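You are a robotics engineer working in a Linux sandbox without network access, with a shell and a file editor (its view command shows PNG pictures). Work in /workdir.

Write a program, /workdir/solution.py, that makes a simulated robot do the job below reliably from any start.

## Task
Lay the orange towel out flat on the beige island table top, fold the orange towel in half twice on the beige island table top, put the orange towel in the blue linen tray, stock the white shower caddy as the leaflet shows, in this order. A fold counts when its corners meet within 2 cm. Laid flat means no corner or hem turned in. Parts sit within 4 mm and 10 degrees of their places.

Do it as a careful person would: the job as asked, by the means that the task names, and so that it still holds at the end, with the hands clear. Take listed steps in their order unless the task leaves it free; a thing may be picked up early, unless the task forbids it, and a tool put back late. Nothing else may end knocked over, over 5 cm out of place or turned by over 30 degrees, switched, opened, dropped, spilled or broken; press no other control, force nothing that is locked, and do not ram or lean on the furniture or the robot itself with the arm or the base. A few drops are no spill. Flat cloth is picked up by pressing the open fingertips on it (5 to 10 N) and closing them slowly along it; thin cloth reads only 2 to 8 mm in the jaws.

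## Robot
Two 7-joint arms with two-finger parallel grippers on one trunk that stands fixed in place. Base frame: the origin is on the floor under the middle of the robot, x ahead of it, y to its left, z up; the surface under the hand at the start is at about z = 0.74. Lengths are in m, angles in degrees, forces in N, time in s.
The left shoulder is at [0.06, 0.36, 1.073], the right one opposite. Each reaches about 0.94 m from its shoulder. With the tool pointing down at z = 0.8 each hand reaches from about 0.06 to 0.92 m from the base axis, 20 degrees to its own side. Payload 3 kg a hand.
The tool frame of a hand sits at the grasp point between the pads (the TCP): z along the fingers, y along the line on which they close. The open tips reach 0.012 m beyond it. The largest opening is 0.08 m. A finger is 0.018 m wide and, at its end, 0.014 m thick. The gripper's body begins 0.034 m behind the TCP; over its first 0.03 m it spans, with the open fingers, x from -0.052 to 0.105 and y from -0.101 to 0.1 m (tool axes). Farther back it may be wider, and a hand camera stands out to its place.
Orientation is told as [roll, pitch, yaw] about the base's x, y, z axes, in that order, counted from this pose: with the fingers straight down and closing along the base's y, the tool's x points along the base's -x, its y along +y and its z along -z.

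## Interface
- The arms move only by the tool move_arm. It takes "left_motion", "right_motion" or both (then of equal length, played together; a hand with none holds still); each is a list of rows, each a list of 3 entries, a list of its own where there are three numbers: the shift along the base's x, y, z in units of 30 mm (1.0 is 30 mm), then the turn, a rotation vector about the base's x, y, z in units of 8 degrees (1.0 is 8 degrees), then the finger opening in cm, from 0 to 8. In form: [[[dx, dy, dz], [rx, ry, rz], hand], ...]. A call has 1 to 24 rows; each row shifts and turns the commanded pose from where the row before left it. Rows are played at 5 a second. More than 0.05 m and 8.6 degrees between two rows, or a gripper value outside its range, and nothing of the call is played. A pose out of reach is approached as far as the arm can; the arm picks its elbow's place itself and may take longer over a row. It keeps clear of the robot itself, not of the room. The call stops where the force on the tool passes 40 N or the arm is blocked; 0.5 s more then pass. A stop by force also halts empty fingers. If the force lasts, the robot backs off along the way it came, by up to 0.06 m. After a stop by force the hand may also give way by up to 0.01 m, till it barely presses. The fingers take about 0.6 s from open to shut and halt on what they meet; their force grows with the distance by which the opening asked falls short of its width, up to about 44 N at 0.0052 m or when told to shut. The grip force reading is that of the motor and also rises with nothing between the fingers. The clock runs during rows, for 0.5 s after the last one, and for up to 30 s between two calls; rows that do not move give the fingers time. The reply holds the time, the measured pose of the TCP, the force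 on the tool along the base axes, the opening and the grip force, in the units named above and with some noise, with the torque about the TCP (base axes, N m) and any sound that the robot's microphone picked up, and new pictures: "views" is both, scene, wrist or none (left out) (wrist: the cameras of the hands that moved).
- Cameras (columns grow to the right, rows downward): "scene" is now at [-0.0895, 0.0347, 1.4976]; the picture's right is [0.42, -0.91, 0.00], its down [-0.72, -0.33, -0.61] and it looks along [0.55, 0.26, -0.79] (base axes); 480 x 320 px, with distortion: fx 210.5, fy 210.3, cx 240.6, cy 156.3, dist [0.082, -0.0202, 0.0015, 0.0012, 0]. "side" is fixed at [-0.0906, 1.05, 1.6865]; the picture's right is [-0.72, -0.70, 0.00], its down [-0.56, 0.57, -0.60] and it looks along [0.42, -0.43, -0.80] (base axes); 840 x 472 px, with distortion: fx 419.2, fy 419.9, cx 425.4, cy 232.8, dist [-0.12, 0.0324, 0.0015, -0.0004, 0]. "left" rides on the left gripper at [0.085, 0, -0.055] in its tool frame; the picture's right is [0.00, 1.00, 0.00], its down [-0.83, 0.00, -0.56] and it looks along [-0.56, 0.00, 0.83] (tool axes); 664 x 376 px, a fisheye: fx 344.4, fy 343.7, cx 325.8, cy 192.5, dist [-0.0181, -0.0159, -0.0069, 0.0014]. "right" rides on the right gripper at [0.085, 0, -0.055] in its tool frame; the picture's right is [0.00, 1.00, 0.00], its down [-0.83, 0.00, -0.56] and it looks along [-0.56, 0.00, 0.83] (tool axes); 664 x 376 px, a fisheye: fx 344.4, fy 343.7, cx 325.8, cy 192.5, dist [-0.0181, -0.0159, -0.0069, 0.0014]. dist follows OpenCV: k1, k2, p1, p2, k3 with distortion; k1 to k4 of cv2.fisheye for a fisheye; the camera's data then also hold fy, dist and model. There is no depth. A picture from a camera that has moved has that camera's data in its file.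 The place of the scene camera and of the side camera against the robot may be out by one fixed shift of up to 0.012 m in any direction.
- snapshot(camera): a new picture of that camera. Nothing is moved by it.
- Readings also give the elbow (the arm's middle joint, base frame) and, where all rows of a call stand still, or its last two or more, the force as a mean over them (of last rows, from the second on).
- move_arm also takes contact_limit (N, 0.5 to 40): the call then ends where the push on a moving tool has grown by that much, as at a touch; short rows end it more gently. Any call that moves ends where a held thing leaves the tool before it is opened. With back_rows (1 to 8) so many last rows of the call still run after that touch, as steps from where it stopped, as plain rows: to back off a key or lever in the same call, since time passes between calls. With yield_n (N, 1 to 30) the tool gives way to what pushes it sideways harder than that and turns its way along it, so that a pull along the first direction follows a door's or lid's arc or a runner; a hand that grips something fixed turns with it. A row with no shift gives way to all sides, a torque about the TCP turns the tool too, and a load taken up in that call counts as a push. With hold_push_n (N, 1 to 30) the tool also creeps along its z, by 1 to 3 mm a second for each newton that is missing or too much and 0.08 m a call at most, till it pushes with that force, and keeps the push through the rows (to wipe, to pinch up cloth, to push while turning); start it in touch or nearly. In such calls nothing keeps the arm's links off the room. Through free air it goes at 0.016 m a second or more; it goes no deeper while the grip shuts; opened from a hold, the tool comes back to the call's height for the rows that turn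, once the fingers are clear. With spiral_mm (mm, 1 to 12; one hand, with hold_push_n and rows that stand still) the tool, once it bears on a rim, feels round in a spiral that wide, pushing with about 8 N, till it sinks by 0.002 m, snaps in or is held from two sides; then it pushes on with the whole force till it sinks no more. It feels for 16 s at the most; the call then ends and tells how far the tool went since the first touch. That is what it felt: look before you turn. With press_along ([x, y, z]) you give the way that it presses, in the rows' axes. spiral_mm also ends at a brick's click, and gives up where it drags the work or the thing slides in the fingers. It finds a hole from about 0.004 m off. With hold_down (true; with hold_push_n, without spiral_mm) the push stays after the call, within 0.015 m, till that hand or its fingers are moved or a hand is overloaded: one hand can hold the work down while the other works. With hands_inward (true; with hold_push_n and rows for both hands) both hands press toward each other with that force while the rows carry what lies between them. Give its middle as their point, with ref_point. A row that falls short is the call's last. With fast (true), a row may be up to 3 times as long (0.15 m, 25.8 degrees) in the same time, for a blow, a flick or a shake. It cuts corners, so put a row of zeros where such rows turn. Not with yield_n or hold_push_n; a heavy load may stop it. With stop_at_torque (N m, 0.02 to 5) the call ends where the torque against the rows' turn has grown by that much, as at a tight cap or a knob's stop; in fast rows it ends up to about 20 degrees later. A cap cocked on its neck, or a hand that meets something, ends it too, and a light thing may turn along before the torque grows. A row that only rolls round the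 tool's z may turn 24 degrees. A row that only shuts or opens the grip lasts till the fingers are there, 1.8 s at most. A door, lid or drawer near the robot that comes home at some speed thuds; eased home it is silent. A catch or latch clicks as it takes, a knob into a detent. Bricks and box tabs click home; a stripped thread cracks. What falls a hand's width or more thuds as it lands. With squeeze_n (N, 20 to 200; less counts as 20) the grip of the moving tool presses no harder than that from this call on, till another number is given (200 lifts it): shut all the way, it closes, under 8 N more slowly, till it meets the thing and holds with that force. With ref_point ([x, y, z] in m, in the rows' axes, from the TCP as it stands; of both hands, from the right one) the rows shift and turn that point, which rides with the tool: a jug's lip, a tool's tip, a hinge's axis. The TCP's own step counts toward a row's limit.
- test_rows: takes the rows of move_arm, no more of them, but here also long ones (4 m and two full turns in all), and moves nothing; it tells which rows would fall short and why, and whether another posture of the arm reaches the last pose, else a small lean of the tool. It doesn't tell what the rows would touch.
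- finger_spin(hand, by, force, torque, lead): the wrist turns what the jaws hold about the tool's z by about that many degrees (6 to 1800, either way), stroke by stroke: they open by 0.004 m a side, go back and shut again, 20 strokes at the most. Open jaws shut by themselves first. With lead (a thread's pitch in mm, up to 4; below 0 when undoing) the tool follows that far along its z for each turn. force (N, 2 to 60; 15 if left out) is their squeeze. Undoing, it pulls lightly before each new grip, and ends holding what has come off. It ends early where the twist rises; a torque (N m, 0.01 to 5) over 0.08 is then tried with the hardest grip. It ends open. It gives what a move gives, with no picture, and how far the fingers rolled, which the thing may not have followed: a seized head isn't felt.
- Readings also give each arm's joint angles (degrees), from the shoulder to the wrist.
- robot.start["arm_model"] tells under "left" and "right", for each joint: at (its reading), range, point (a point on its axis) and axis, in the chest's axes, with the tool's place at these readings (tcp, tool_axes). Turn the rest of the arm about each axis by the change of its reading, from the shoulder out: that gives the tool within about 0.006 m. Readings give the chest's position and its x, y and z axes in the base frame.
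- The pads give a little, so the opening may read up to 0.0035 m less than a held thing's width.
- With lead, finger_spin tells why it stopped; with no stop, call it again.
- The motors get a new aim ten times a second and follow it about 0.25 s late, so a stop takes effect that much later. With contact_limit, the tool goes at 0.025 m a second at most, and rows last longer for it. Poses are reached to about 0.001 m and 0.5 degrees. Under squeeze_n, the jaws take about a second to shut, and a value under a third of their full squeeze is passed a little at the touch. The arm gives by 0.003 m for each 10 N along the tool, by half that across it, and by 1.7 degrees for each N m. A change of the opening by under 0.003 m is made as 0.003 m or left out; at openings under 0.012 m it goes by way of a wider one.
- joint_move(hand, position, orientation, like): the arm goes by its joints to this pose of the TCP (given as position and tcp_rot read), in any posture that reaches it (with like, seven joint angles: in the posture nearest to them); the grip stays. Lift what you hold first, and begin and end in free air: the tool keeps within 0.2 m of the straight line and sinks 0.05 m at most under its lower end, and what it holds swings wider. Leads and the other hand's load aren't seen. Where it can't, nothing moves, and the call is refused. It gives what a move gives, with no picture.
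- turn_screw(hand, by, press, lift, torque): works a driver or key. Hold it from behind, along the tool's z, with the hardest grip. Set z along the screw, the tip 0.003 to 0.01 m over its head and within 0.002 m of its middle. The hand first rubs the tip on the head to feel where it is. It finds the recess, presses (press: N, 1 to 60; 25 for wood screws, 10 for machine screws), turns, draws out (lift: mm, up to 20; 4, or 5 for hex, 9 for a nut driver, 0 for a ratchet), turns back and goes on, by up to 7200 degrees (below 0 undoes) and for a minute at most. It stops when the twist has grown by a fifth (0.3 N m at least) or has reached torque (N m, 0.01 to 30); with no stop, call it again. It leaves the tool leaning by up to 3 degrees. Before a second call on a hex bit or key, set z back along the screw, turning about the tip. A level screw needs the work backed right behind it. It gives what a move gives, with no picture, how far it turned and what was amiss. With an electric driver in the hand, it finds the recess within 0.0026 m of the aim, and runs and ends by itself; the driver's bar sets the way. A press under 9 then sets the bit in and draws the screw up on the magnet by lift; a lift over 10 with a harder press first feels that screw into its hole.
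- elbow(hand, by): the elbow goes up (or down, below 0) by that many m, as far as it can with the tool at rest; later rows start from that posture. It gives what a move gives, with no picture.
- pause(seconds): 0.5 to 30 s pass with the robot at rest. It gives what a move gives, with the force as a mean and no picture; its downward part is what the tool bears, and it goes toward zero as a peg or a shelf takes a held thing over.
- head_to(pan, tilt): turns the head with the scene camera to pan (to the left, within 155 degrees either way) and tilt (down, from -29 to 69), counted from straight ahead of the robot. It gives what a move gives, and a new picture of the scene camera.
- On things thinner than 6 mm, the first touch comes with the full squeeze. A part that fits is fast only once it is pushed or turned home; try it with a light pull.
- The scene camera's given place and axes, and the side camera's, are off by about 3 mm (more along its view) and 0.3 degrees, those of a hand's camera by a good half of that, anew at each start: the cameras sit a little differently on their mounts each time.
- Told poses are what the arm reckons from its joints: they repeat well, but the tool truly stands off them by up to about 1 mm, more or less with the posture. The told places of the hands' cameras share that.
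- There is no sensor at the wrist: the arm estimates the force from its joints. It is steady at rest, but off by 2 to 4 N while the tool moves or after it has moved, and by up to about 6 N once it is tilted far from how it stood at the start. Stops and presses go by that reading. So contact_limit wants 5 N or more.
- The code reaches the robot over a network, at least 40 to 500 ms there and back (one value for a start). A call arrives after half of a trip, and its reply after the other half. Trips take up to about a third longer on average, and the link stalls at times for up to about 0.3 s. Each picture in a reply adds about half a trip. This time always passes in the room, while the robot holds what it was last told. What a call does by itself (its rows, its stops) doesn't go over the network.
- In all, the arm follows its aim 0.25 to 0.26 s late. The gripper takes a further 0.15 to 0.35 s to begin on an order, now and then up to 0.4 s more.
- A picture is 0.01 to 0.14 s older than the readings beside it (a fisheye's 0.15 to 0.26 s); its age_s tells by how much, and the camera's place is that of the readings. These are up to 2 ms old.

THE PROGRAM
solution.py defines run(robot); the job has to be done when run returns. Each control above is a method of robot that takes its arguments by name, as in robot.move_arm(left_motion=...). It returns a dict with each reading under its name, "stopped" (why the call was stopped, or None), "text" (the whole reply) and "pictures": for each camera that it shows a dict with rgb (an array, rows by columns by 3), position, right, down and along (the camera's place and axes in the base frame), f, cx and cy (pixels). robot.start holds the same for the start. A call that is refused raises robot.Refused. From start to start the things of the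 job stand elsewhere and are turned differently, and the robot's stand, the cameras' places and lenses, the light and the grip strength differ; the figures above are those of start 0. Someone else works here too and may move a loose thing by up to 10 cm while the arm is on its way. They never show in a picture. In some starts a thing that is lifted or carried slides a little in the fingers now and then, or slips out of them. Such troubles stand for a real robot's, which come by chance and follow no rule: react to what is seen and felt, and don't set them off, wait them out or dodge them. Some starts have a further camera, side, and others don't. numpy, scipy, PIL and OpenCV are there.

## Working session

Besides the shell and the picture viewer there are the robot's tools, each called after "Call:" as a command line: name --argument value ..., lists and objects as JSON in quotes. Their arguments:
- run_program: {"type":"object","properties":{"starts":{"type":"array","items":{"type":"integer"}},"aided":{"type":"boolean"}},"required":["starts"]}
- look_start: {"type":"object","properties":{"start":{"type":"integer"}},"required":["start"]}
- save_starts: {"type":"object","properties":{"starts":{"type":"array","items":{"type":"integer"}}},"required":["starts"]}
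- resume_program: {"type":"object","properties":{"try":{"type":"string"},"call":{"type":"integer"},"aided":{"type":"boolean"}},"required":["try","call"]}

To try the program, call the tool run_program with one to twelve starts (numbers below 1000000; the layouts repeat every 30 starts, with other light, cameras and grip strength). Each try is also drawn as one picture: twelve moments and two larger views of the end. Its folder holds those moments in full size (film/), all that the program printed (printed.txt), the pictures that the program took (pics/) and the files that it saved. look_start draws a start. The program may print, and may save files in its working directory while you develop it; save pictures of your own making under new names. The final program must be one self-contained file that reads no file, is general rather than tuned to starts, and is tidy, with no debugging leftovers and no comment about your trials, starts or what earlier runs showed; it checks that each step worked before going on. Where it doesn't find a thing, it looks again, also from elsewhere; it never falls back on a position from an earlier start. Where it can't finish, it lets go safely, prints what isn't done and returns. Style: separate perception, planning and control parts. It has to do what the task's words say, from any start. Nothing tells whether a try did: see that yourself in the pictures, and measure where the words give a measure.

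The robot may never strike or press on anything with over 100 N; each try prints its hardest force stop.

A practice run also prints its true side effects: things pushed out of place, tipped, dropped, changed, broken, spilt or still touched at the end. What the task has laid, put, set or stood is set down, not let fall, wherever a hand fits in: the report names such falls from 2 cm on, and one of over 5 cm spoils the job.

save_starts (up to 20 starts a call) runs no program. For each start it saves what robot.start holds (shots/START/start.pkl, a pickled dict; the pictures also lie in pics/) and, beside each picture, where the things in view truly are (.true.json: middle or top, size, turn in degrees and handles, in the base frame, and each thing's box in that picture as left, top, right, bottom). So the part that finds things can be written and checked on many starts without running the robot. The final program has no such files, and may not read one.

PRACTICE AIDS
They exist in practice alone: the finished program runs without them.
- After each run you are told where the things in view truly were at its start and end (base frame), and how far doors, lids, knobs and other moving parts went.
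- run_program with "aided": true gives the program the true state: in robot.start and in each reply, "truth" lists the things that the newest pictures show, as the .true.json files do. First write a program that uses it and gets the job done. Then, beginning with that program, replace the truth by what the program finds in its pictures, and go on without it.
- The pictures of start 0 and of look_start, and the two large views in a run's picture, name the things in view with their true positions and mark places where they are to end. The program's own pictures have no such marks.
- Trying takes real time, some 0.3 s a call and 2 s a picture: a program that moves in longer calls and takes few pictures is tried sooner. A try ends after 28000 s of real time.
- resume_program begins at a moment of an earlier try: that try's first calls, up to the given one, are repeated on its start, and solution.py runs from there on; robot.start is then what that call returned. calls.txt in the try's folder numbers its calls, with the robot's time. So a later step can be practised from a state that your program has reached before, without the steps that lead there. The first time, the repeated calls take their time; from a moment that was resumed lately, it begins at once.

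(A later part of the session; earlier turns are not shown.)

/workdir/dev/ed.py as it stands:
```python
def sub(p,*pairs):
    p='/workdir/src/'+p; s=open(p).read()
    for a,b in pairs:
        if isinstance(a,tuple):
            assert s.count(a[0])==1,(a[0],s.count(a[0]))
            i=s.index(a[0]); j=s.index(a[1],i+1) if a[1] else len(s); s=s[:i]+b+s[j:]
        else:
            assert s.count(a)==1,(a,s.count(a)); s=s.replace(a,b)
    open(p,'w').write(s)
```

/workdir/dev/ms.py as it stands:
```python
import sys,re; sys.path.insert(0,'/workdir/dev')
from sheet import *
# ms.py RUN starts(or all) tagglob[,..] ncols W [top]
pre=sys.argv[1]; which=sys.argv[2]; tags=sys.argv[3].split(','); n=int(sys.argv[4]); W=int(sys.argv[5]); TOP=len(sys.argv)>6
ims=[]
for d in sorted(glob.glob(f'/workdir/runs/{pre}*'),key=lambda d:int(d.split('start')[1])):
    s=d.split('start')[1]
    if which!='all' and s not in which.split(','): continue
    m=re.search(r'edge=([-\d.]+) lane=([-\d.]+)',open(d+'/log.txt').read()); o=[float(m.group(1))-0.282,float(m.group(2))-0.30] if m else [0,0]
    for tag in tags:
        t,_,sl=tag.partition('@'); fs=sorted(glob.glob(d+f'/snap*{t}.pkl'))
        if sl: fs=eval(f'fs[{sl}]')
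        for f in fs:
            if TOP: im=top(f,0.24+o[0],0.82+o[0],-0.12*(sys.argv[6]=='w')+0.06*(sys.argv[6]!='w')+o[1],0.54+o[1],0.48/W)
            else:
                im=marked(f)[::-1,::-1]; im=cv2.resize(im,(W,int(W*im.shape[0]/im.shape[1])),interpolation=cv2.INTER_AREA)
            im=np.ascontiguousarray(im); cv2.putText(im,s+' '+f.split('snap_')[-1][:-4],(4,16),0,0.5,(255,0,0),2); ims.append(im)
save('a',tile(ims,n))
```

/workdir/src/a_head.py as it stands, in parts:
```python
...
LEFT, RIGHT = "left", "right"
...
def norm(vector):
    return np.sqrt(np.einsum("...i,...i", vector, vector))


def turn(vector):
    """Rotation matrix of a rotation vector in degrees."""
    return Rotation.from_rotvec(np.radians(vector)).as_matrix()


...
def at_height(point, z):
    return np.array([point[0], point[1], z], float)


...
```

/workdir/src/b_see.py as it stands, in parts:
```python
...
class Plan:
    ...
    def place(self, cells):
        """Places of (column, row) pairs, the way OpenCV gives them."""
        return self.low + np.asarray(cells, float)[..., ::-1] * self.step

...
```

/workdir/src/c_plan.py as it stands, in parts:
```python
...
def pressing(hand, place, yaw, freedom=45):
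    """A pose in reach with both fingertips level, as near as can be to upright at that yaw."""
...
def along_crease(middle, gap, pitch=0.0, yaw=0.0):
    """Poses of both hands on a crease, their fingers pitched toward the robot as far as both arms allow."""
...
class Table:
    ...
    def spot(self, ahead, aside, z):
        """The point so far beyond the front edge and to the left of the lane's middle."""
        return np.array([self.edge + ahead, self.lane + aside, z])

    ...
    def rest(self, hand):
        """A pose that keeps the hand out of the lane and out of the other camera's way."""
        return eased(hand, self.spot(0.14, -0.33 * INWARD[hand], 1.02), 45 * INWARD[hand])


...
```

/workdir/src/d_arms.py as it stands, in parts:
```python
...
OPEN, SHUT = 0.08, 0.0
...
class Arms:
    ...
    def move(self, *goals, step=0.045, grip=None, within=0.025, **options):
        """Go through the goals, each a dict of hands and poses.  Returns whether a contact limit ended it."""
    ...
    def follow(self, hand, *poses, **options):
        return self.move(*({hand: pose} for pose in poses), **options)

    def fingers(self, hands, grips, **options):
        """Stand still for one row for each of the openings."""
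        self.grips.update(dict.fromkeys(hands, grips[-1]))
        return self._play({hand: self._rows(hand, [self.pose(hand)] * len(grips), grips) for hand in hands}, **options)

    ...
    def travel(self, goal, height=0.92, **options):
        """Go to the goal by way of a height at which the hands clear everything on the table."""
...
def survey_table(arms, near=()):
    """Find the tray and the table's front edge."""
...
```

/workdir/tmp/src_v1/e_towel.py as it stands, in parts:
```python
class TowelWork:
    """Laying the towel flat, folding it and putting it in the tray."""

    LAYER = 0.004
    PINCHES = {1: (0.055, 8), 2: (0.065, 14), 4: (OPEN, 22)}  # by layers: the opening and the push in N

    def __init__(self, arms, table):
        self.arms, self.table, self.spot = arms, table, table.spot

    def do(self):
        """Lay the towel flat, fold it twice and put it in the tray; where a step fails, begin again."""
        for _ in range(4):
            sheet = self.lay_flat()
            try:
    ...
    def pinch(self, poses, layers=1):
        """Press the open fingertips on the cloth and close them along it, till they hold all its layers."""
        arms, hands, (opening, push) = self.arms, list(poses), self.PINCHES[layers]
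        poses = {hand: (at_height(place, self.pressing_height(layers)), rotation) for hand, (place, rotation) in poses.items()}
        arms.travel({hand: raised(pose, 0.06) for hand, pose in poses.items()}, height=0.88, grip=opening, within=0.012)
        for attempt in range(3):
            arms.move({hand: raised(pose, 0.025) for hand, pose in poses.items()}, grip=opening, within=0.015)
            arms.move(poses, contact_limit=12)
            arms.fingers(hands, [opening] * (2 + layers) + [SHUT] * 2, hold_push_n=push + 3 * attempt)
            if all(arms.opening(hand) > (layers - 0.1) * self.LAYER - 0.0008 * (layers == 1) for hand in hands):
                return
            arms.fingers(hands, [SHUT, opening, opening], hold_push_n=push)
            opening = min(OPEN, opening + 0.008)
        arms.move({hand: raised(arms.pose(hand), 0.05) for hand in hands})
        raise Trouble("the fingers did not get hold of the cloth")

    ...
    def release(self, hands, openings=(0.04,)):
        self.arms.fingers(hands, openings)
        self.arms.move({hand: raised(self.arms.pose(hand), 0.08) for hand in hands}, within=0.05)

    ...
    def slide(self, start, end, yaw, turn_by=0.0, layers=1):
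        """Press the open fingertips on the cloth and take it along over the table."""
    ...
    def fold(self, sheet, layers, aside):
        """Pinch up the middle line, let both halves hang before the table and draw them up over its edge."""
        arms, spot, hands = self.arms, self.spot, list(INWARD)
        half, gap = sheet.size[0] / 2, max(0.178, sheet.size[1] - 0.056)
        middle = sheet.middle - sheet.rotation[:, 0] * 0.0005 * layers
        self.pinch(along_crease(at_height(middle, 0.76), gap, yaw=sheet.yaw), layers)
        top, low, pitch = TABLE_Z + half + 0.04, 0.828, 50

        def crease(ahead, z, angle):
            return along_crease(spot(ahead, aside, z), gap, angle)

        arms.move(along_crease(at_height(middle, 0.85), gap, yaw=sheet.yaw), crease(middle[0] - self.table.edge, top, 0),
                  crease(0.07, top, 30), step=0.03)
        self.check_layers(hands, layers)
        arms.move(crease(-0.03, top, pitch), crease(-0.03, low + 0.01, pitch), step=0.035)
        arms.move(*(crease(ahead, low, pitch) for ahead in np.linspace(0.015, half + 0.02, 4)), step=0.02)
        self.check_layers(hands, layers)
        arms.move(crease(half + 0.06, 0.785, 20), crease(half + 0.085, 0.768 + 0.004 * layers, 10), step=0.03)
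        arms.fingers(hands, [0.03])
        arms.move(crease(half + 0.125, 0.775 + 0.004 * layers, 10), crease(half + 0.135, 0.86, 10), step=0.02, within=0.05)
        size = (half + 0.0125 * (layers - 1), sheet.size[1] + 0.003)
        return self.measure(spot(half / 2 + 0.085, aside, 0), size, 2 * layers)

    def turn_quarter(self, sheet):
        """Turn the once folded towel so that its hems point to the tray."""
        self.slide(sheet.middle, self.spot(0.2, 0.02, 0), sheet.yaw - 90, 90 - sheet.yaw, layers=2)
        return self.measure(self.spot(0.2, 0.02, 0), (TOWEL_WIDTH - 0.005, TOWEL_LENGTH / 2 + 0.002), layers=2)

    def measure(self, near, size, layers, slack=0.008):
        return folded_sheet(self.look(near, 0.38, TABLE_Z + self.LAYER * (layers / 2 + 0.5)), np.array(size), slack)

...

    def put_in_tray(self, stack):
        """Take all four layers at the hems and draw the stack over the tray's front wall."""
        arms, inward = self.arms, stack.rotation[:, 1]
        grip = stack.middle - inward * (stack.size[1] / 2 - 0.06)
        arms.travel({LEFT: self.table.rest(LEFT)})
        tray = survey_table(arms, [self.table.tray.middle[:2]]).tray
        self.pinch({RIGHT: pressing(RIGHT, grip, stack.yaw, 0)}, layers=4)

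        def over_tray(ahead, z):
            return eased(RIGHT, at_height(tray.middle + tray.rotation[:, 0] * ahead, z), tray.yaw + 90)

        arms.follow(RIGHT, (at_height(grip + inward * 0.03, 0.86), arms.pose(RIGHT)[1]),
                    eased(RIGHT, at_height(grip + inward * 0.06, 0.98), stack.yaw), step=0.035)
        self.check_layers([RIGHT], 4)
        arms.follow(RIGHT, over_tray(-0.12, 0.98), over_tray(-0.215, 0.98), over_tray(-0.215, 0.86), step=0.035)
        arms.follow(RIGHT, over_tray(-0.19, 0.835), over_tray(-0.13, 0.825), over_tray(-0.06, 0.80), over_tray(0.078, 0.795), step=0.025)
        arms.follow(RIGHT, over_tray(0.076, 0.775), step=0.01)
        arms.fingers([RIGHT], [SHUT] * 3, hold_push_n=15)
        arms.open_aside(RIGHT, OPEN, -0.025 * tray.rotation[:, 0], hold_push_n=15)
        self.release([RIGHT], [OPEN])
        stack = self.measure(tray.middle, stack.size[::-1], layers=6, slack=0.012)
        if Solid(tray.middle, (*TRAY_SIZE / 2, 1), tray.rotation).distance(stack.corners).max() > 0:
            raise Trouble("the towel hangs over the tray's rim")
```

View /workdir/tmp/a.png

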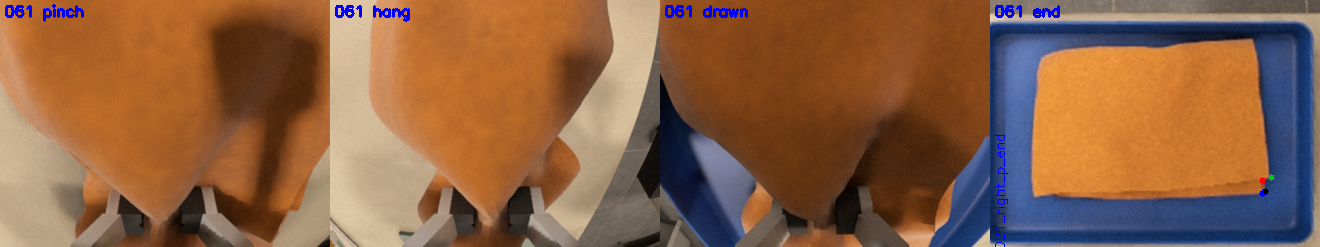

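```bash
cd /workdir/dev && python - <<'E'
from ed import sub
sub('e_towel.py',
("PINCHES = {1: (0.055, 8), 2: (0.065, 14), 4: (OPEN, 22)}","PINCHES = {1: (0.055, 8), 2: (0.051, 18), 4: (0.07, 20)}"),
("            opening = min(OPEN, opening + 0.008)\n","            opening += 0.003\n"),
("""        middle = sheet.middle - sheet.rotation[:, 0] * 0.0005 * layers
        self.pinch(along_crease(at_height(middle, 0.76), gap, yaw=sheet.yaw), layers)
""","""        middle = sheet.middle
        self.pinch(along_crease(at_height(middle, 0.76), gap, yaw=sheet.yaw), layers)
        gap = norm(arms.place(LEFT) - arms.place(RIGHT)) - 0.001
"""),
("""        arms.move(crease(half + 0.125, 0.775 + 0.004 * layers, 10), crease(half + 0.135, 0.86, 10), step=0.02, within=0.05)
""","""        ahead = half + (0.125 if layers == 1 else 0.085)
        arms.move(crease(ahead, 0.775 + 0.004 * layers, 10), crease(ahead, 0.86, 10), step=0.02, within=0.05)
"""),
("""        self.slide(sheet.middle, self.spot(0.2, 0.02, 0), sheet.yaw - 90, 90 - sheet.yaw, layers=2)
        return self.measure(self.spot(0.2, 0.02, 0),""","""        place = self.spot(0.24, 0.02, 0)
        self.slide(sheet.middle, place, sheet.yaw - 90, 96 - sheet.yaw, layers=2)
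        return self.measure(place,"""),
(('    def put_in_tray(self, stack):','        stack = self.measure(tray.middle'),'''    def put_in_tray(self, stack):
        """Pinch a ridge along the last crease, which carries the stack like a beam, and set it down in the tray."""
        arms, ahead = self.arms, stack.rotation[:, 0]
        arms.travel({LEFT: self.table.rest(LEFT)})
        tray = survey_table(arms, [self.table.tray.middle[:2]]).tray
        grip, rotation = pressing(RIGHT, stack.middle + ahead * (stack.size[0] / 2 - self.RIDGE), stack.yaw + 90, 0)
        self.pinch({RIGHT: (grip, rotation)}, layers=4)
        arms.follow(RIGHT, *((at_height(grip - ahead * back, z), rotation) for back, z in ((0, 0.79), (0.015, 0.83), (0.02, 0.89))), step=0.025)

        def in_tray(aside, z):
            return at_height(tray.middle + tray.rotation[:, 1] * aside, z), turn((tray.yaw - stack.yaw - 90) * Z) @ rotation

        arms.follow(RIGHT, in_tray(0.04, 0.89), step=0.03)
        arms.follow(RIGHT, in_tray(0.04, 0.845), in_tray(0.005, 0.82), in_tray(-0.02, 0.80), in_tray(-0.02, 0.777), step=0.012)
        arms.fingers([RIGHT], [SHUT] * 2, hold_push_n=self.SMOOTH)
        arms.fingers([RIGHT], np.linspace(0.02, 0.07, 11), hold_push_n=self.SMOOTH)
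        self.release([RIGHT], [0.07])
'''),
("    LAYER = 0.004\n","    LAYER = 0.004\n    RIDGE, SMOOTH = 0.06, 8\n"),
)
E
cd ..; sed -n '/def put_in_tray/,$p' src/e_towel.py | tail -8; cat dev/fl.sh; dev/fl.sh 044 | cut -c1-900 | grep -E "189|190|195|209|197|201"; python dev/ms.py 044 189,190,195,209 'look@0:5' 5 260 t
```

```text
        arms.fingers([RIGHT], [SHUT] * 2, hold_push_n=self.SMOOTH)
        arms.fingers([RIGHT], np.linspace(0.02, 0.07, 11), hold_push_n=self.SMOOTH)
        self.release([RIGHT], [0.07])
        stack = self.measure(tray.middle, stack.size[::-1], layers=6, slack=0.012)
        if Solid(tray.middle, (*TRAY_SIZE / 2, 1), tray.rotation).distance(stack.corners).max() > 0:
            raise Trouble("the towel hangs over the tray's rim")


#!/bin/bash
# fl.sh RUN [starts] : one-line flow of each try
for d in $(ls -d runs/$1_start* | sort -V); do s=${d##*start}; if [ -n "$2" ] && [[ ",$2," != *",$s,"* ]]; then continue; fi
echo -n "$s: "; grep -hE "^> (take_diagonal|take_corners|lay_toward_robot|draw_over_edge|fold|turn_quarter|put_in_tray|take_lowest_corner)|^(Laying|Beginning)|^< lay_flat|Error|^END" $d/log.txt | sed -E 's/real=.*//; s/> take_diagonal.*/DIAG/; s/> take_lowest.*/low/; s/> take_corners.*/corners/; s/> lay_toward.*/trail/; s/> draw_over.*/draw/; s/> fold.*/FOLD/; s/> turn_q.*/turn/; s/> put_in.*/TRAY/; s/< lay_flat.*/FLAT/; s/(Laying the towel flat, once more|Beginning again with the towel): (.{1,60}).*/[\2]/' | tr '\n' ' '; echo; done
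189: DIAG low draw corners trail corners draw corners trail corners draw corners trail corners draw     if SPY[0].last['time'] > LIMIT[0]: raise RuntimeError('enough') RuntimeError: enough END 509.3  
190: DIAG low draw DIAG low [the right hand lost what it held] DIAG low draw corners trail [the right hand lost what it held] DIAG low low     if SPY[0].last['time'] > LIMIT[0]: raise RuntimeError('enough') RuntimeError: enough END 518.3  
195: DIAG low draw corners trail corners [the right hand lost what it held] DIAG low draw DIAG low [the corner next to the held one does not show] DIAG low low draw     if SPY[0].last['time'] > LIMIT[0]: raise RuntimeError('enough') RuntimeError: enough END 509.5  
197: DIAG low draw [the right hand lost what it held] DIAG low draw FLAT FOLD turn FOLD TRAY END 838.9  
201: DIAG low draw DIAG low draw FLAT FOLD turn FOLD TRAY END 643.6  
209: DIAG low [the hands do not hold the two ends of a diagonal] DIAG low low low draw corners trail DIAG low draw DIAG low     if SPY[0].last['time'] > LIMIT[0]: raise RuntimeError('enough') RuntimeError: enough END 517.6  
```

View /workdir/tmp/a.png

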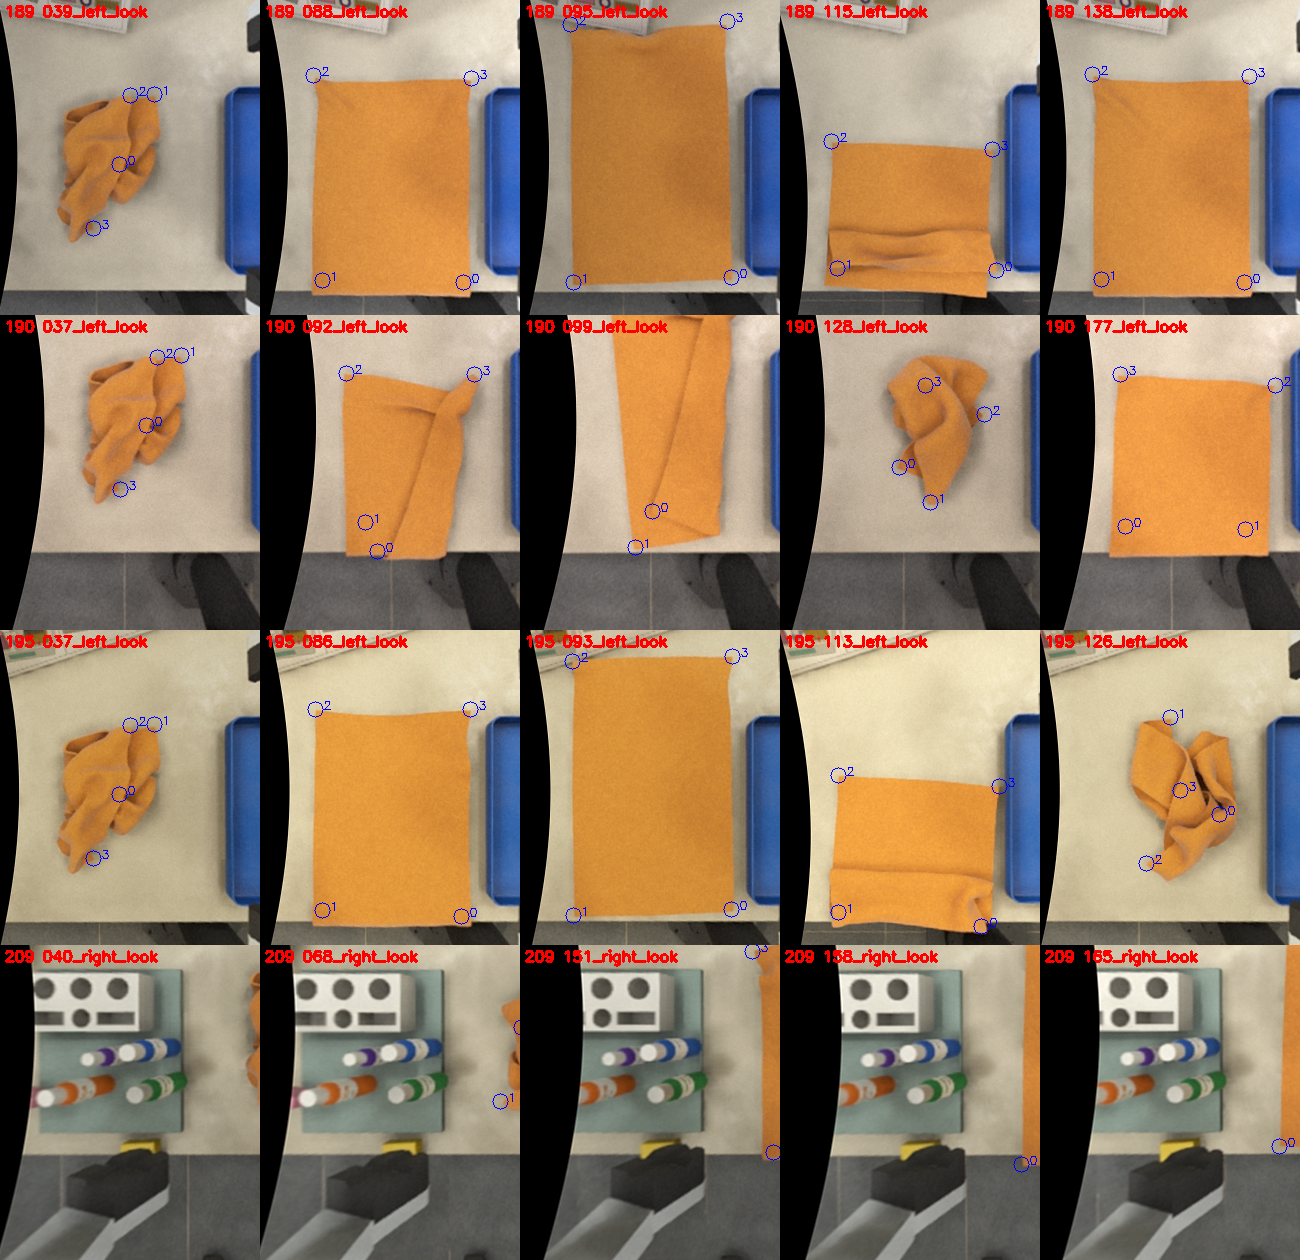

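```bash
cd /workdir; cat src/e_towel.py
```

```text
class TowelWork:
    """Laying the towel flat, folding it and putting it in the tray."""

    LAYER = 0.004
    RIDGE, SMOOTH = 0.06, 8
    PINCHES = {1: (0.055, 8), 2: (0.051, 18), 4: (0.07, 20)}  # by layers: the opening and the push in N

    def __init__(self, arms, table):
        self.arms, self.table, self.spot = arms, table, table.spot

    def do(self):
        """Lay the towel flat, fold it twice and put it in the tray; where a step fails, begin again."""
        for _ in range(4):
            sheet = self.lay_flat()
            try:
                half = self.turn_quarter(self.fold(sheet, layers=1, aside=0.0))
                return self.put_in_tray(self.fold(half, layers=2, aside=-0.015))
            except Trouble as trouble:
                print(f"Beginning again with the towel: {trouble}")
                self.gather()
        raise Trouble("the towel could not be folded and put in the tray")

    # ---- Small skills --------------------------------------------------------------------------------

    def look(self, near, distance=0.48, z=TABLE_Z + 0.004):
        """The towel's outline from above, by the hand that gets the steeper view."""
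        arms = self.arms
        for hand in INWARD:
            if arms.is_wound(hand):
                arms.unwind(hand, self.table.rest(hand))
        for _ in range(3):
            poses = {hand: viewpoint(hand, at_height(near, z), 90 * side, distance) for hand, side in INWARD.items()}
            handicap = {LEFT: float(near[1] < self.table.lane - 0.12), RIGHT: 0.1}
            hand = min(poses, key=lambda either: INWARD[either] * poses[either][1][1, 2] + handicap[either])
            if norm((arms.place(OTHER[hand]) - poses[hand][0])[:2]) < 0.25:
                arms.travel({OTHER[hand]: self.table.rest(OTHER[hand])}, grip=OPEN, within=0.1)
            arms.travel({hand: poses[hand], OTHER[hand]: self.table.rest(OTHER[hand])}, grip=OPEN, within=0.1)
            outline = Outline(arms.look(hand), "orange", z)
            if not outline.hidden.any() or norm((outline.middle - near)[:2]) < 0.04:
                break
            near = outline.middle
        return outline

    def pinch(self, poses, layers=1):
        """Press the open fingertips on the cloth and close them along it, till they hold all its layers."""
        arms, hands, (opening, push) = self.arms, list(poses), self.PINCHES[layers]
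        poses = {hand: (at_height(place, self.pressing_height(layers)), rotation) for hand, (place, rotation) in poses.items()}
        arms.travel({hand: raised(pose, 0.06) for hand, pose in poses.items()}, height=0.88, grip=opening, within=0.012)
        for attempt in range(3):
            arms.move({hand: raised(pose, 0.025) for hand, pose in poses.items()}, grip=opening, within=0.015)
            arms.move(poses, contact_limit=12)
            arms.fingers(hands, [opening] * (2 + layers) + [SHUT] * 2, hold_push_n=push + 3 * attempt)
            if all(arms.opening(hand) > (layers - 0.1) * self.LAYER - 0.0008 * (layers == 1) for hand in hands):
                return
            arms.fingers(hands, [SHUT, opening, opening], hold_push_n=push)
            opening += 0.003
        arms.move({hand: raised(arms.pose(hand), 0.05) for hand in hands})
        raise Trouble("the fingers did not get hold of the cloth")

    def pressing_height(self, layers):
        return TABLE_Z + 0.0135 + layers * 0.0046

    def check_layers(self, hands, layers):
        if any(self.arms.opening(hand) < (layers - 0.45) * self.LAYER for hand in hands):
            raise Trouble("a layer of the towel slipped out of the fingers")

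    def pinch_corner(self, hand, corner):
        """Pinch a corner, turned from its bisector as far as it takes to keep clear of the other hand."""
        for change in (0, 20, -20, 40, -40):
            grasp = corner_grasp(hand, corner, change)
            if self.arms.reaches(hand, [raised(grasp, height) for height in (0.16, 0.13, 0.1, 0.07, 0.04, 0.01)]):
                return self.pinch({hand: grasp})
        raise Trouble(f"the {hand} hand cannot get at the corner")

    def release(self, hands, openings=(0.04,)):
        self.arms.fingers(hands, openings)
        self.arms.move({hand: raised(self.arms.pose(hand), 0.08) for hand in hands}, within=0.05)

    def stretch(self, goal):
        """Move the hands apart till the cloth between them is taut; returns their distance."""
        self.arms.move(goal, contact_limit=5, within=0.05)
        return norm(self.arms.place(LEFT) - self.arms.place(RIGHT))

    def slide(self, start, end, yaw, turn_by=0.0, layers=1):
        """Press the open fingertips on the cloth and take it along over the table."""
        arms = self.arms
        start, end = (at_height(place, self.pressing_height(layers)) for place in (start, end))
        hand = min(INWARD, key=lambda either: strain(either, (end, tool())) + 0.01 * (either == RIGHT))
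        yaw = min(yaw, yaw - 180, yaw + 180, key=lambda either: abs(either + turn_by / 2 - middle_yaw(hand, end)))
        first = (start, tool(yaw) if turn_by else pressing(hand, end, yaw, 0)[1])
        arms.travel({hand: raised(first, 0.06), OTHER[hand]: self.table.rest(OTHER[hand])}, height=0.88, grip=OPEN)
        arms.follow(hand, raised(first, 0.012), first)
        arms.fingers([hand], [OPEN] * 3, hold_push_n=7)
        arms.follow(hand, (at_height(end, arms.place(hand)[2]), turn(turn_by * Z) @ first[1]), step=0.01, hold_push_n=7)
        arms.follow(hand, raised(arms.pose(hand), 0.08), within=0.05)

    def gather(self):
        """Lay whatever cloth the hands hold down in the lane, and let go."""
        arms = self.arms
        hands = [hand for hand in INWARD if arms.holds(hand)]
        for hand in set(INWARD) - set(hands):
            arms.fingers([hand], [OPEN])
            arms.unwind(hand, self.table.rest(hand))
        if hands:
            def goal(ahead, z):
                middle = self.spot(ahead, 0, z)
                return apart(middle, 0.2) if len(hands) == 2 else {hands[0]: eased(hands[0], middle, 90 * INWARD[hands[0]])}

            arms.move({hand: raised(arms.pose(hand), max(0.0, 1.0 - arms.place(hand)[2])) for hand in hands},
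                      goal(0.25, 1.25), goal(0.3, 1.15), goal(0.12, 0.80), within=0.1)
            self.release(hands)

    # ---- Laying it flat ------------------------------------------------------------------------------

    def lay_flat(self):
        """Draw the towel up over the table's edge by a short hem till it lies flat; returns its rectangle.

        A corner that was pinched on the wrong face comes out twisted.  The trailing corners come out
        clean, though, and by way of them the far corners get clean too.
        """
        outline = None
        for _ in range(10):
            try:
                outline = outline or self.look(self.spot(0.24, 0.02, 0))
                sheet, near_hem = flat_sheet(outline), short_hem(outline, 0, self.table)
                if sheet:
                    return sheet
                if near_hem:
                    self.take_corners(near_hem, -45)
                    self.lay_toward_robot()
                    outline = self.look(self.spot(0.16, 0, 0))
                far_hem = short_hem(outline, 180, self.table)
                if far_hem:
                    self.take_corners(far_hem, 45)
                else:
                    self.take_short_hem(self.take_diagonal(outline))
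                self.draw_over_edge(45 if far_hem else (45, 0))
                outline = self.pull_in()
            except Trouble as trouble:
                print(f"Laying the towel flat, once more: {trouble}")
                self.gather()
                outline = None
        raise Trouble("the towel could not be laid flat")

    def take_diagonal(self, outline):
        """Pick the towel up and pass it from hand to hand by its lowest corner, till they hold a diagonal."""
        arms = self.arms
        holder, corner = first_hold(outline, self.table)
        arms.travel({OTHER[holder]: self.table.rest(OTHER[holder])})
        self.pinch_corner(holder, corner)
        for _ in range(4):
            length = self.take_lowest_corner(holder)
            arms.move({hand: raised(arms.pose(hand), 0.04 if hand == holder else 0.12) for hand in INWARD})
            if length > 0.48:
                return length
            arms.move(apart(self.spot(0.16, -0.06, 1.15), min(0.3, length - 0.1)), within=0.05)
            arms.fingers([holder], [OPEN])
            arms.follow(holder, raised(arms.pose(holder), 0.05), self.table.rest(holder), within=0.05)
            holder = OTHER[holder]
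        raise Trouble("the towel does not come to hang by a corner")

    def take_lowest_corner(self, holder):
        """Trail the hanging towel's end on the table and pinch it; returns how far down it hung."""
        arms, spot, taker, away = self.arms, self.spot, OTHER[holder], -INWARD[holder]
        yaw, aside = -90 * away, -0.015 - 0.095 * away
        arms.follow(holder, raised(arms.pose(holder), 0.06))
        arms.move({holder: eased(holder, spot(0.2, -0.03, max(1.0, arms.place(holder)[2])), lean_and_yaw(holder, arms.pose(holder))[1]),
                   taker: arms.pose(taker)},
                  {holder: eased(holder, spot(0.16, aside, 1.33), yaw), taker: viewpoint(taker, spot(0.16, aside, 0.92), -yaw, 0.42, 75)},
                  within=0.06)
        arms.wait(holder, 4)
        length = hanging_length(arms.look(taker), arms.place(holder))
        held = spot(0.16, aside + (0.16 + 0.38 * length) * away, TABLE_Z + max(0.12, length - 0.18))
        arms.follow(holder, eased(holder, spot(0.16, aside, TABLE_Z + length + 0.03), yaw), eased(holder, held, yaw), step=0.03)
        view = arms.look_from(taker, viewpoint(taker, spot(0.16, aside + 0.06 * away, TABLE_Z), -yaw, 0.31, 20))
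        tails = [corner for corner in Outline(view, "orange", TABLE_Z + 0.005).corners()
                 if (held - corner.tip)[1] * away > 0.08 and self.table.is_free(corner.tip)]
        if not tails:
            raise Trouble("the trailing corner does not show")
        self.pinch_corner(taker, min(tails, key=lambda corner: corner.tip[1] * away + 0.0008 * corner.flaw))
        return length

    def take_short_hem(self, length):
        """Lay the stretched diagonal down so that the free corners spread out, and take the nearer one."""
        arms, spot = self.arms, self.spot

        def diagonal(ahead, z, size, aside=-0.27, yaw=90):
            end = spot(ahead, aside, z)
            return {RIGHT: eased(RIGHT, end, yaw), LEFT: eased(LEFT, end + turn(20 * X) @ Y * size, -90)}

        arms.move(diagonal(0.30, 1.03, length - 0.08, -0.25))
        size = self.stretch(diagonal(0.30, 1.02, length + 0.06, -0.32)) - 0.02
        if size < 0.45:
            raise Trouble("the hands do not hold the two ends of a diagonal")
        arms.move(diagonal(0.39, 0.97, size), diagonal(0.38, 0.92, size), diagonal(0.28, 0.81, size),
                  diagonal(0.15, 0.80, size, yaw=60), step=0.03, within=0.05)
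        held = arms.place(RIGHT)
        arms.follow(LEFT, eased(LEFT, spot(0.12, 0.18, 0.90), -90), eased(LEFT, spot(0.10, 0.15, 0.84), -90))
        self.release([LEFT], [0.06])
        view = arms.look_from(LEFT, viewpoint(LEFT, spot(0.27, -0.05, TABLE_Z), -90, 0.34, 20), grip=OPEN)
        flaps = [corner for corner in Outline(view, "orange", TABLE_Z + 0.004).corners() if self.table.is_free(corner.tip)
                 and corner.tip[0] > held[0] + 0.05 and abs(norm((corner.tip - held)[:2]) - 0.25) < 0.055]
        if not flaps:
            raise Trouble("the corner next to the held one does not show")
        self.pinch_corner(LEFT, flaps[0])
        arms.move({hand: raised(arms.pose(hand), 0.05) for hand in INWARD}, apart(spot(0.22, -0.14, 0.95), 0.22, 25),
                  apart(spot(0.2, -0.09, 1.1), 0.19, 30), within=0.05)

    def take_corners(self, hem, splay):
        arms = self.arms
        self.pinch({hand: corner_grasp(hand, corner) for hand, corner in hem.items()})
        gap = norm(arms.place(LEFT) - arms.place(RIGHT))
        arms.move({hand: raised(arms.pose(hand), 0.05) for hand in hem}, apart(self.spot(0.18, 0, 1.0), gap - 0.02, splay), within=0.05)

    def hang(self, splay):
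        """Let the towel hang from the hem between the hands, and pull that hem taut; returns the hands' distance."""
        self.arms.move(apart(self.spot(0.18, 0, 1.27), 0.19, splay), within=0.05)
        self.arms.wait(LEFT, 3)
        gap = self.stretch(apart(self.spot(0.18, 0, 1.27), 0.32, splay)) - 0.006
        if gap > 0.29:
            raise Trouble("the hands do not hold the two ends of a short hem")
        return gap

    def lay_toward_robot(self):
        """Trail the free hem over the table, so that it lies straight with its corners in reach of both hands."""
        gap = self.hang(-30)
        self.arms.move(apart(self.spot(0.42, 0, 1.23), gap, -30), within=0.1)
        self.arms.move(*(apart(self.spot(ahead, 0, z), gap, -30) for ahead, z in
                         ((0.34, 1.185), (0.12, 1.12), (0.04, 1.0), (0.03, 0.88), (0.06, 0.79))), step=0.03, within=0.05)
        self.release(list(INWARD))

    def draw_over_edge(self, splay):
        """Hang the towel before the table and draw it up over the front edge, which smooths it."""
        arms, spot, gap = self.arms, self.spot, self.hang(splay)
        arms.move(apart(spot(-0.04, 0, 1.27), gap, splay), step=0.03)
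        arms.wait(LEFT, 3)
        farthest = max(ahead for ahead in np.arange(0.2, 0.44, 0.01)
                       if all(pose[1][2, 2] < -0.99 for pose in apart(spot(ahead, 0, 0.765), gap, splay).values()))
        arc = [spot(radius * np.cos(np.radians(angle)), 0, TABLE_Z + radius * np.sin(np.radians(angle)))
               for angle, radius in ((95, 0.32), (70, 0.29), (45, 0.28), (22, 0.28))]
        arms.move(*(apart(middle, gap, splay) for middle in (*arc, spot(farthest - 0.03, 0, 0.78), spot(farthest, 0, 0.76))), step=0.03)
        arms.fingers(list(INWARD), [SHUT] * 2, hold_push_n=4)
        arms.move({hand: (arms.place(hand) - Y * side * 0.004, arms.pose(hand)[1]) for hand, side in INWARD.items()},
                  grip=0.055, step=0.002, hold_push_n=4)
        self.release(list(INWARD), [0.055])

    def pull_in(self):
        """Slide the towel on till none of it hangs over the front edge; returns its outline."""
        edge, lane = self.table.edge, self.table.lane
        reach = max(x for x in np.arange(0.4, 1.0, 0.01) for hand in INWARD
                    if not strain(hand, (np.array([x, lane, 0.755]), tool(0, -20))))
        for _ in range(4):
            outline = self.look(self.spot(0.24, 0, 0))
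            far = np.percentile(outline.points[:, 0], 88)
            if outline.points[:, 0].min() > edge + 0.004 or far > edge + TOWEL_LENGTH + 0.03:
                break
            shift = max(0.02, edge + TOWEL_LENGTH + 0.02 - far)
            x = min(far - 0.05, reach - shift)
            across = outline.points[np.abs(outline.points[:, 0] - x) < 0.02, 1]
            self.slide(np.array([x, (across.min() + across.max()) / 2, 0]), np.array([x + shift, lane, 0]), 0)
        return outline

    # ---- Folding it ----------------------------------------------------------------------------------

    def fold(self, sheet, layers, aside):
        """Pinch up the middle line, let both halves hang before the table and draw them up over its edge."""
        arms, spot, hands = self.arms, self.spot, list(INWARD)
        half, gap = sheet.size[0] / 2, max(0.178, sheet.size[1] - 0.056)
        middle = sheet.middle
        self.pinch(along_crease(at_height(middle, 0.76), gap, yaw=sheet.yaw), layers)
        gap = norm(arms.place(LEFT) - arms.place(RIGHT)) - 0.001
        top, low, pitch = TABLE_Z + half + 0.04, 0.828, 50

        def crease(ahead, z, angle):
            return along_crease(spot(ahead, aside, z), gap, angle)

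        arms.move(along_crease(at_height(middle, 0.85), gap, yaw=sheet.yaw), crease(middle[0] - self.table.edge, top, 0),
                  crease(0.07, top, 30), step=0.03)
        self.check_layers(hands, layers)
        arms.move(crease(-0.03, top, pitch), crease(-0.03, low + 0.01, pitch), step=0.035)
        arms.move(*(crease(ahead, low, pitch) for ahead in np.linspace(0.015, half + 0.02, 4)), step=0.02)
        self.check_layers(hands, layers)
        arms.move(crease(half + 0.06, 0.785, 20), crease(half + 0.085, 0.768 + 0.004 * layers, 10), step=0.03)
        arms.fingers(hands, [0.03])
        ahead = half + (0.125 if layers == 1 else 0.085)
        arms.move(crease(ahead, 0.775 + 0.004 * layers, 10), crease(ahead, 0.86, 10), step=0.02, within=0.05)
        size = (half + 0.0125 * (layers - 1), sheet.size[1] + 0.003)
        return self.measure(spot(half / 2 + 0.085, aside, 0), size, 2 * layers)

    def turn_quarter(self, sheet):
        """Turn the once folded towel so that its hems point to the tray."""
        place = self.spot(0.24, 0.02, 0)
        self.slide(sheet.middle, place, sheet.yaw - 90, 96 - sheet.yaw, layers=2)
        return self.measure(place, (TOWEL_WIDTH - 0.005, TOWEL_LENGTH / 2 + 0.002), layers=2)

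    def measure(self, near, size, layers, slack=0.008):
        return folded_sheet(self.look(near, 0.38, TABLE_Z + self.LAYER * (layers / 2 + 0.5)), np.array(size), slack)

    # ---- Putting it away -----------------------------------------------------------------------------

    def put_in_tray(self, stack):
        """Pinch a ridge along the last crease, which carries the stack like a beam, and set it down in the tray."""
        arms, ahead = self.arms, stack.rotation[:, 0]
        arms.travel({LEFT: self.table.rest(LEFT)})
        tray = survey_table(arms, [self.table.tray.middle[:2]]).tray
        grip, rotation = pressing(RIGHT, stack.middle + ahead * (stack.size[0] / 2 - self.RIDGE), stack.yaw + 90, 0)
        self.pinch({RIGHT: (grip, rotation)}, layers=4)
        arms.follow(RIGHT, *((at_height(grip - ahead * back, z), rotation) for back, z in ((0, 0.79), (0.015, 0.83), (0.02, 0.89))), step=0.025)

        def in_tray(aside, z):
            return at_height(tray.middle + tray.rotation[:, 1] * aside, z), turn((tray.yaw - stack.yaw - 90) * Z) @ rotation

        arms.follow(RIGHT, in_tray(0.04, 0.89), step=0.03)
        arms.follow(RIGHT, in_tray(0.04, 0.845), in_tray(0.005, 0.82), in_tray(-0.02, 0.80), in_tray(-0.02, 0.777), step=0.012)
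        arms.fingers([RIGHT], [SHUT] * 2, hold_push_n=self.SMOOTH)
        arms.fingers([RIGHT], np.linspace(0.02, 0.07, 11), hold_push_n=self.SMOOTH)
        self.release([RIGHT], [0.07])
        stack = self.measure(tray.middle, stack.size[::-1], layers=6, slack=0.012)
        if Solid(tray.middle, (*TRAY_SIZE / 2, 1), tray.rotation).distance(stack.corners).max() > 0:
            raise Trouble("the towel hangs over the tray's rim")
```

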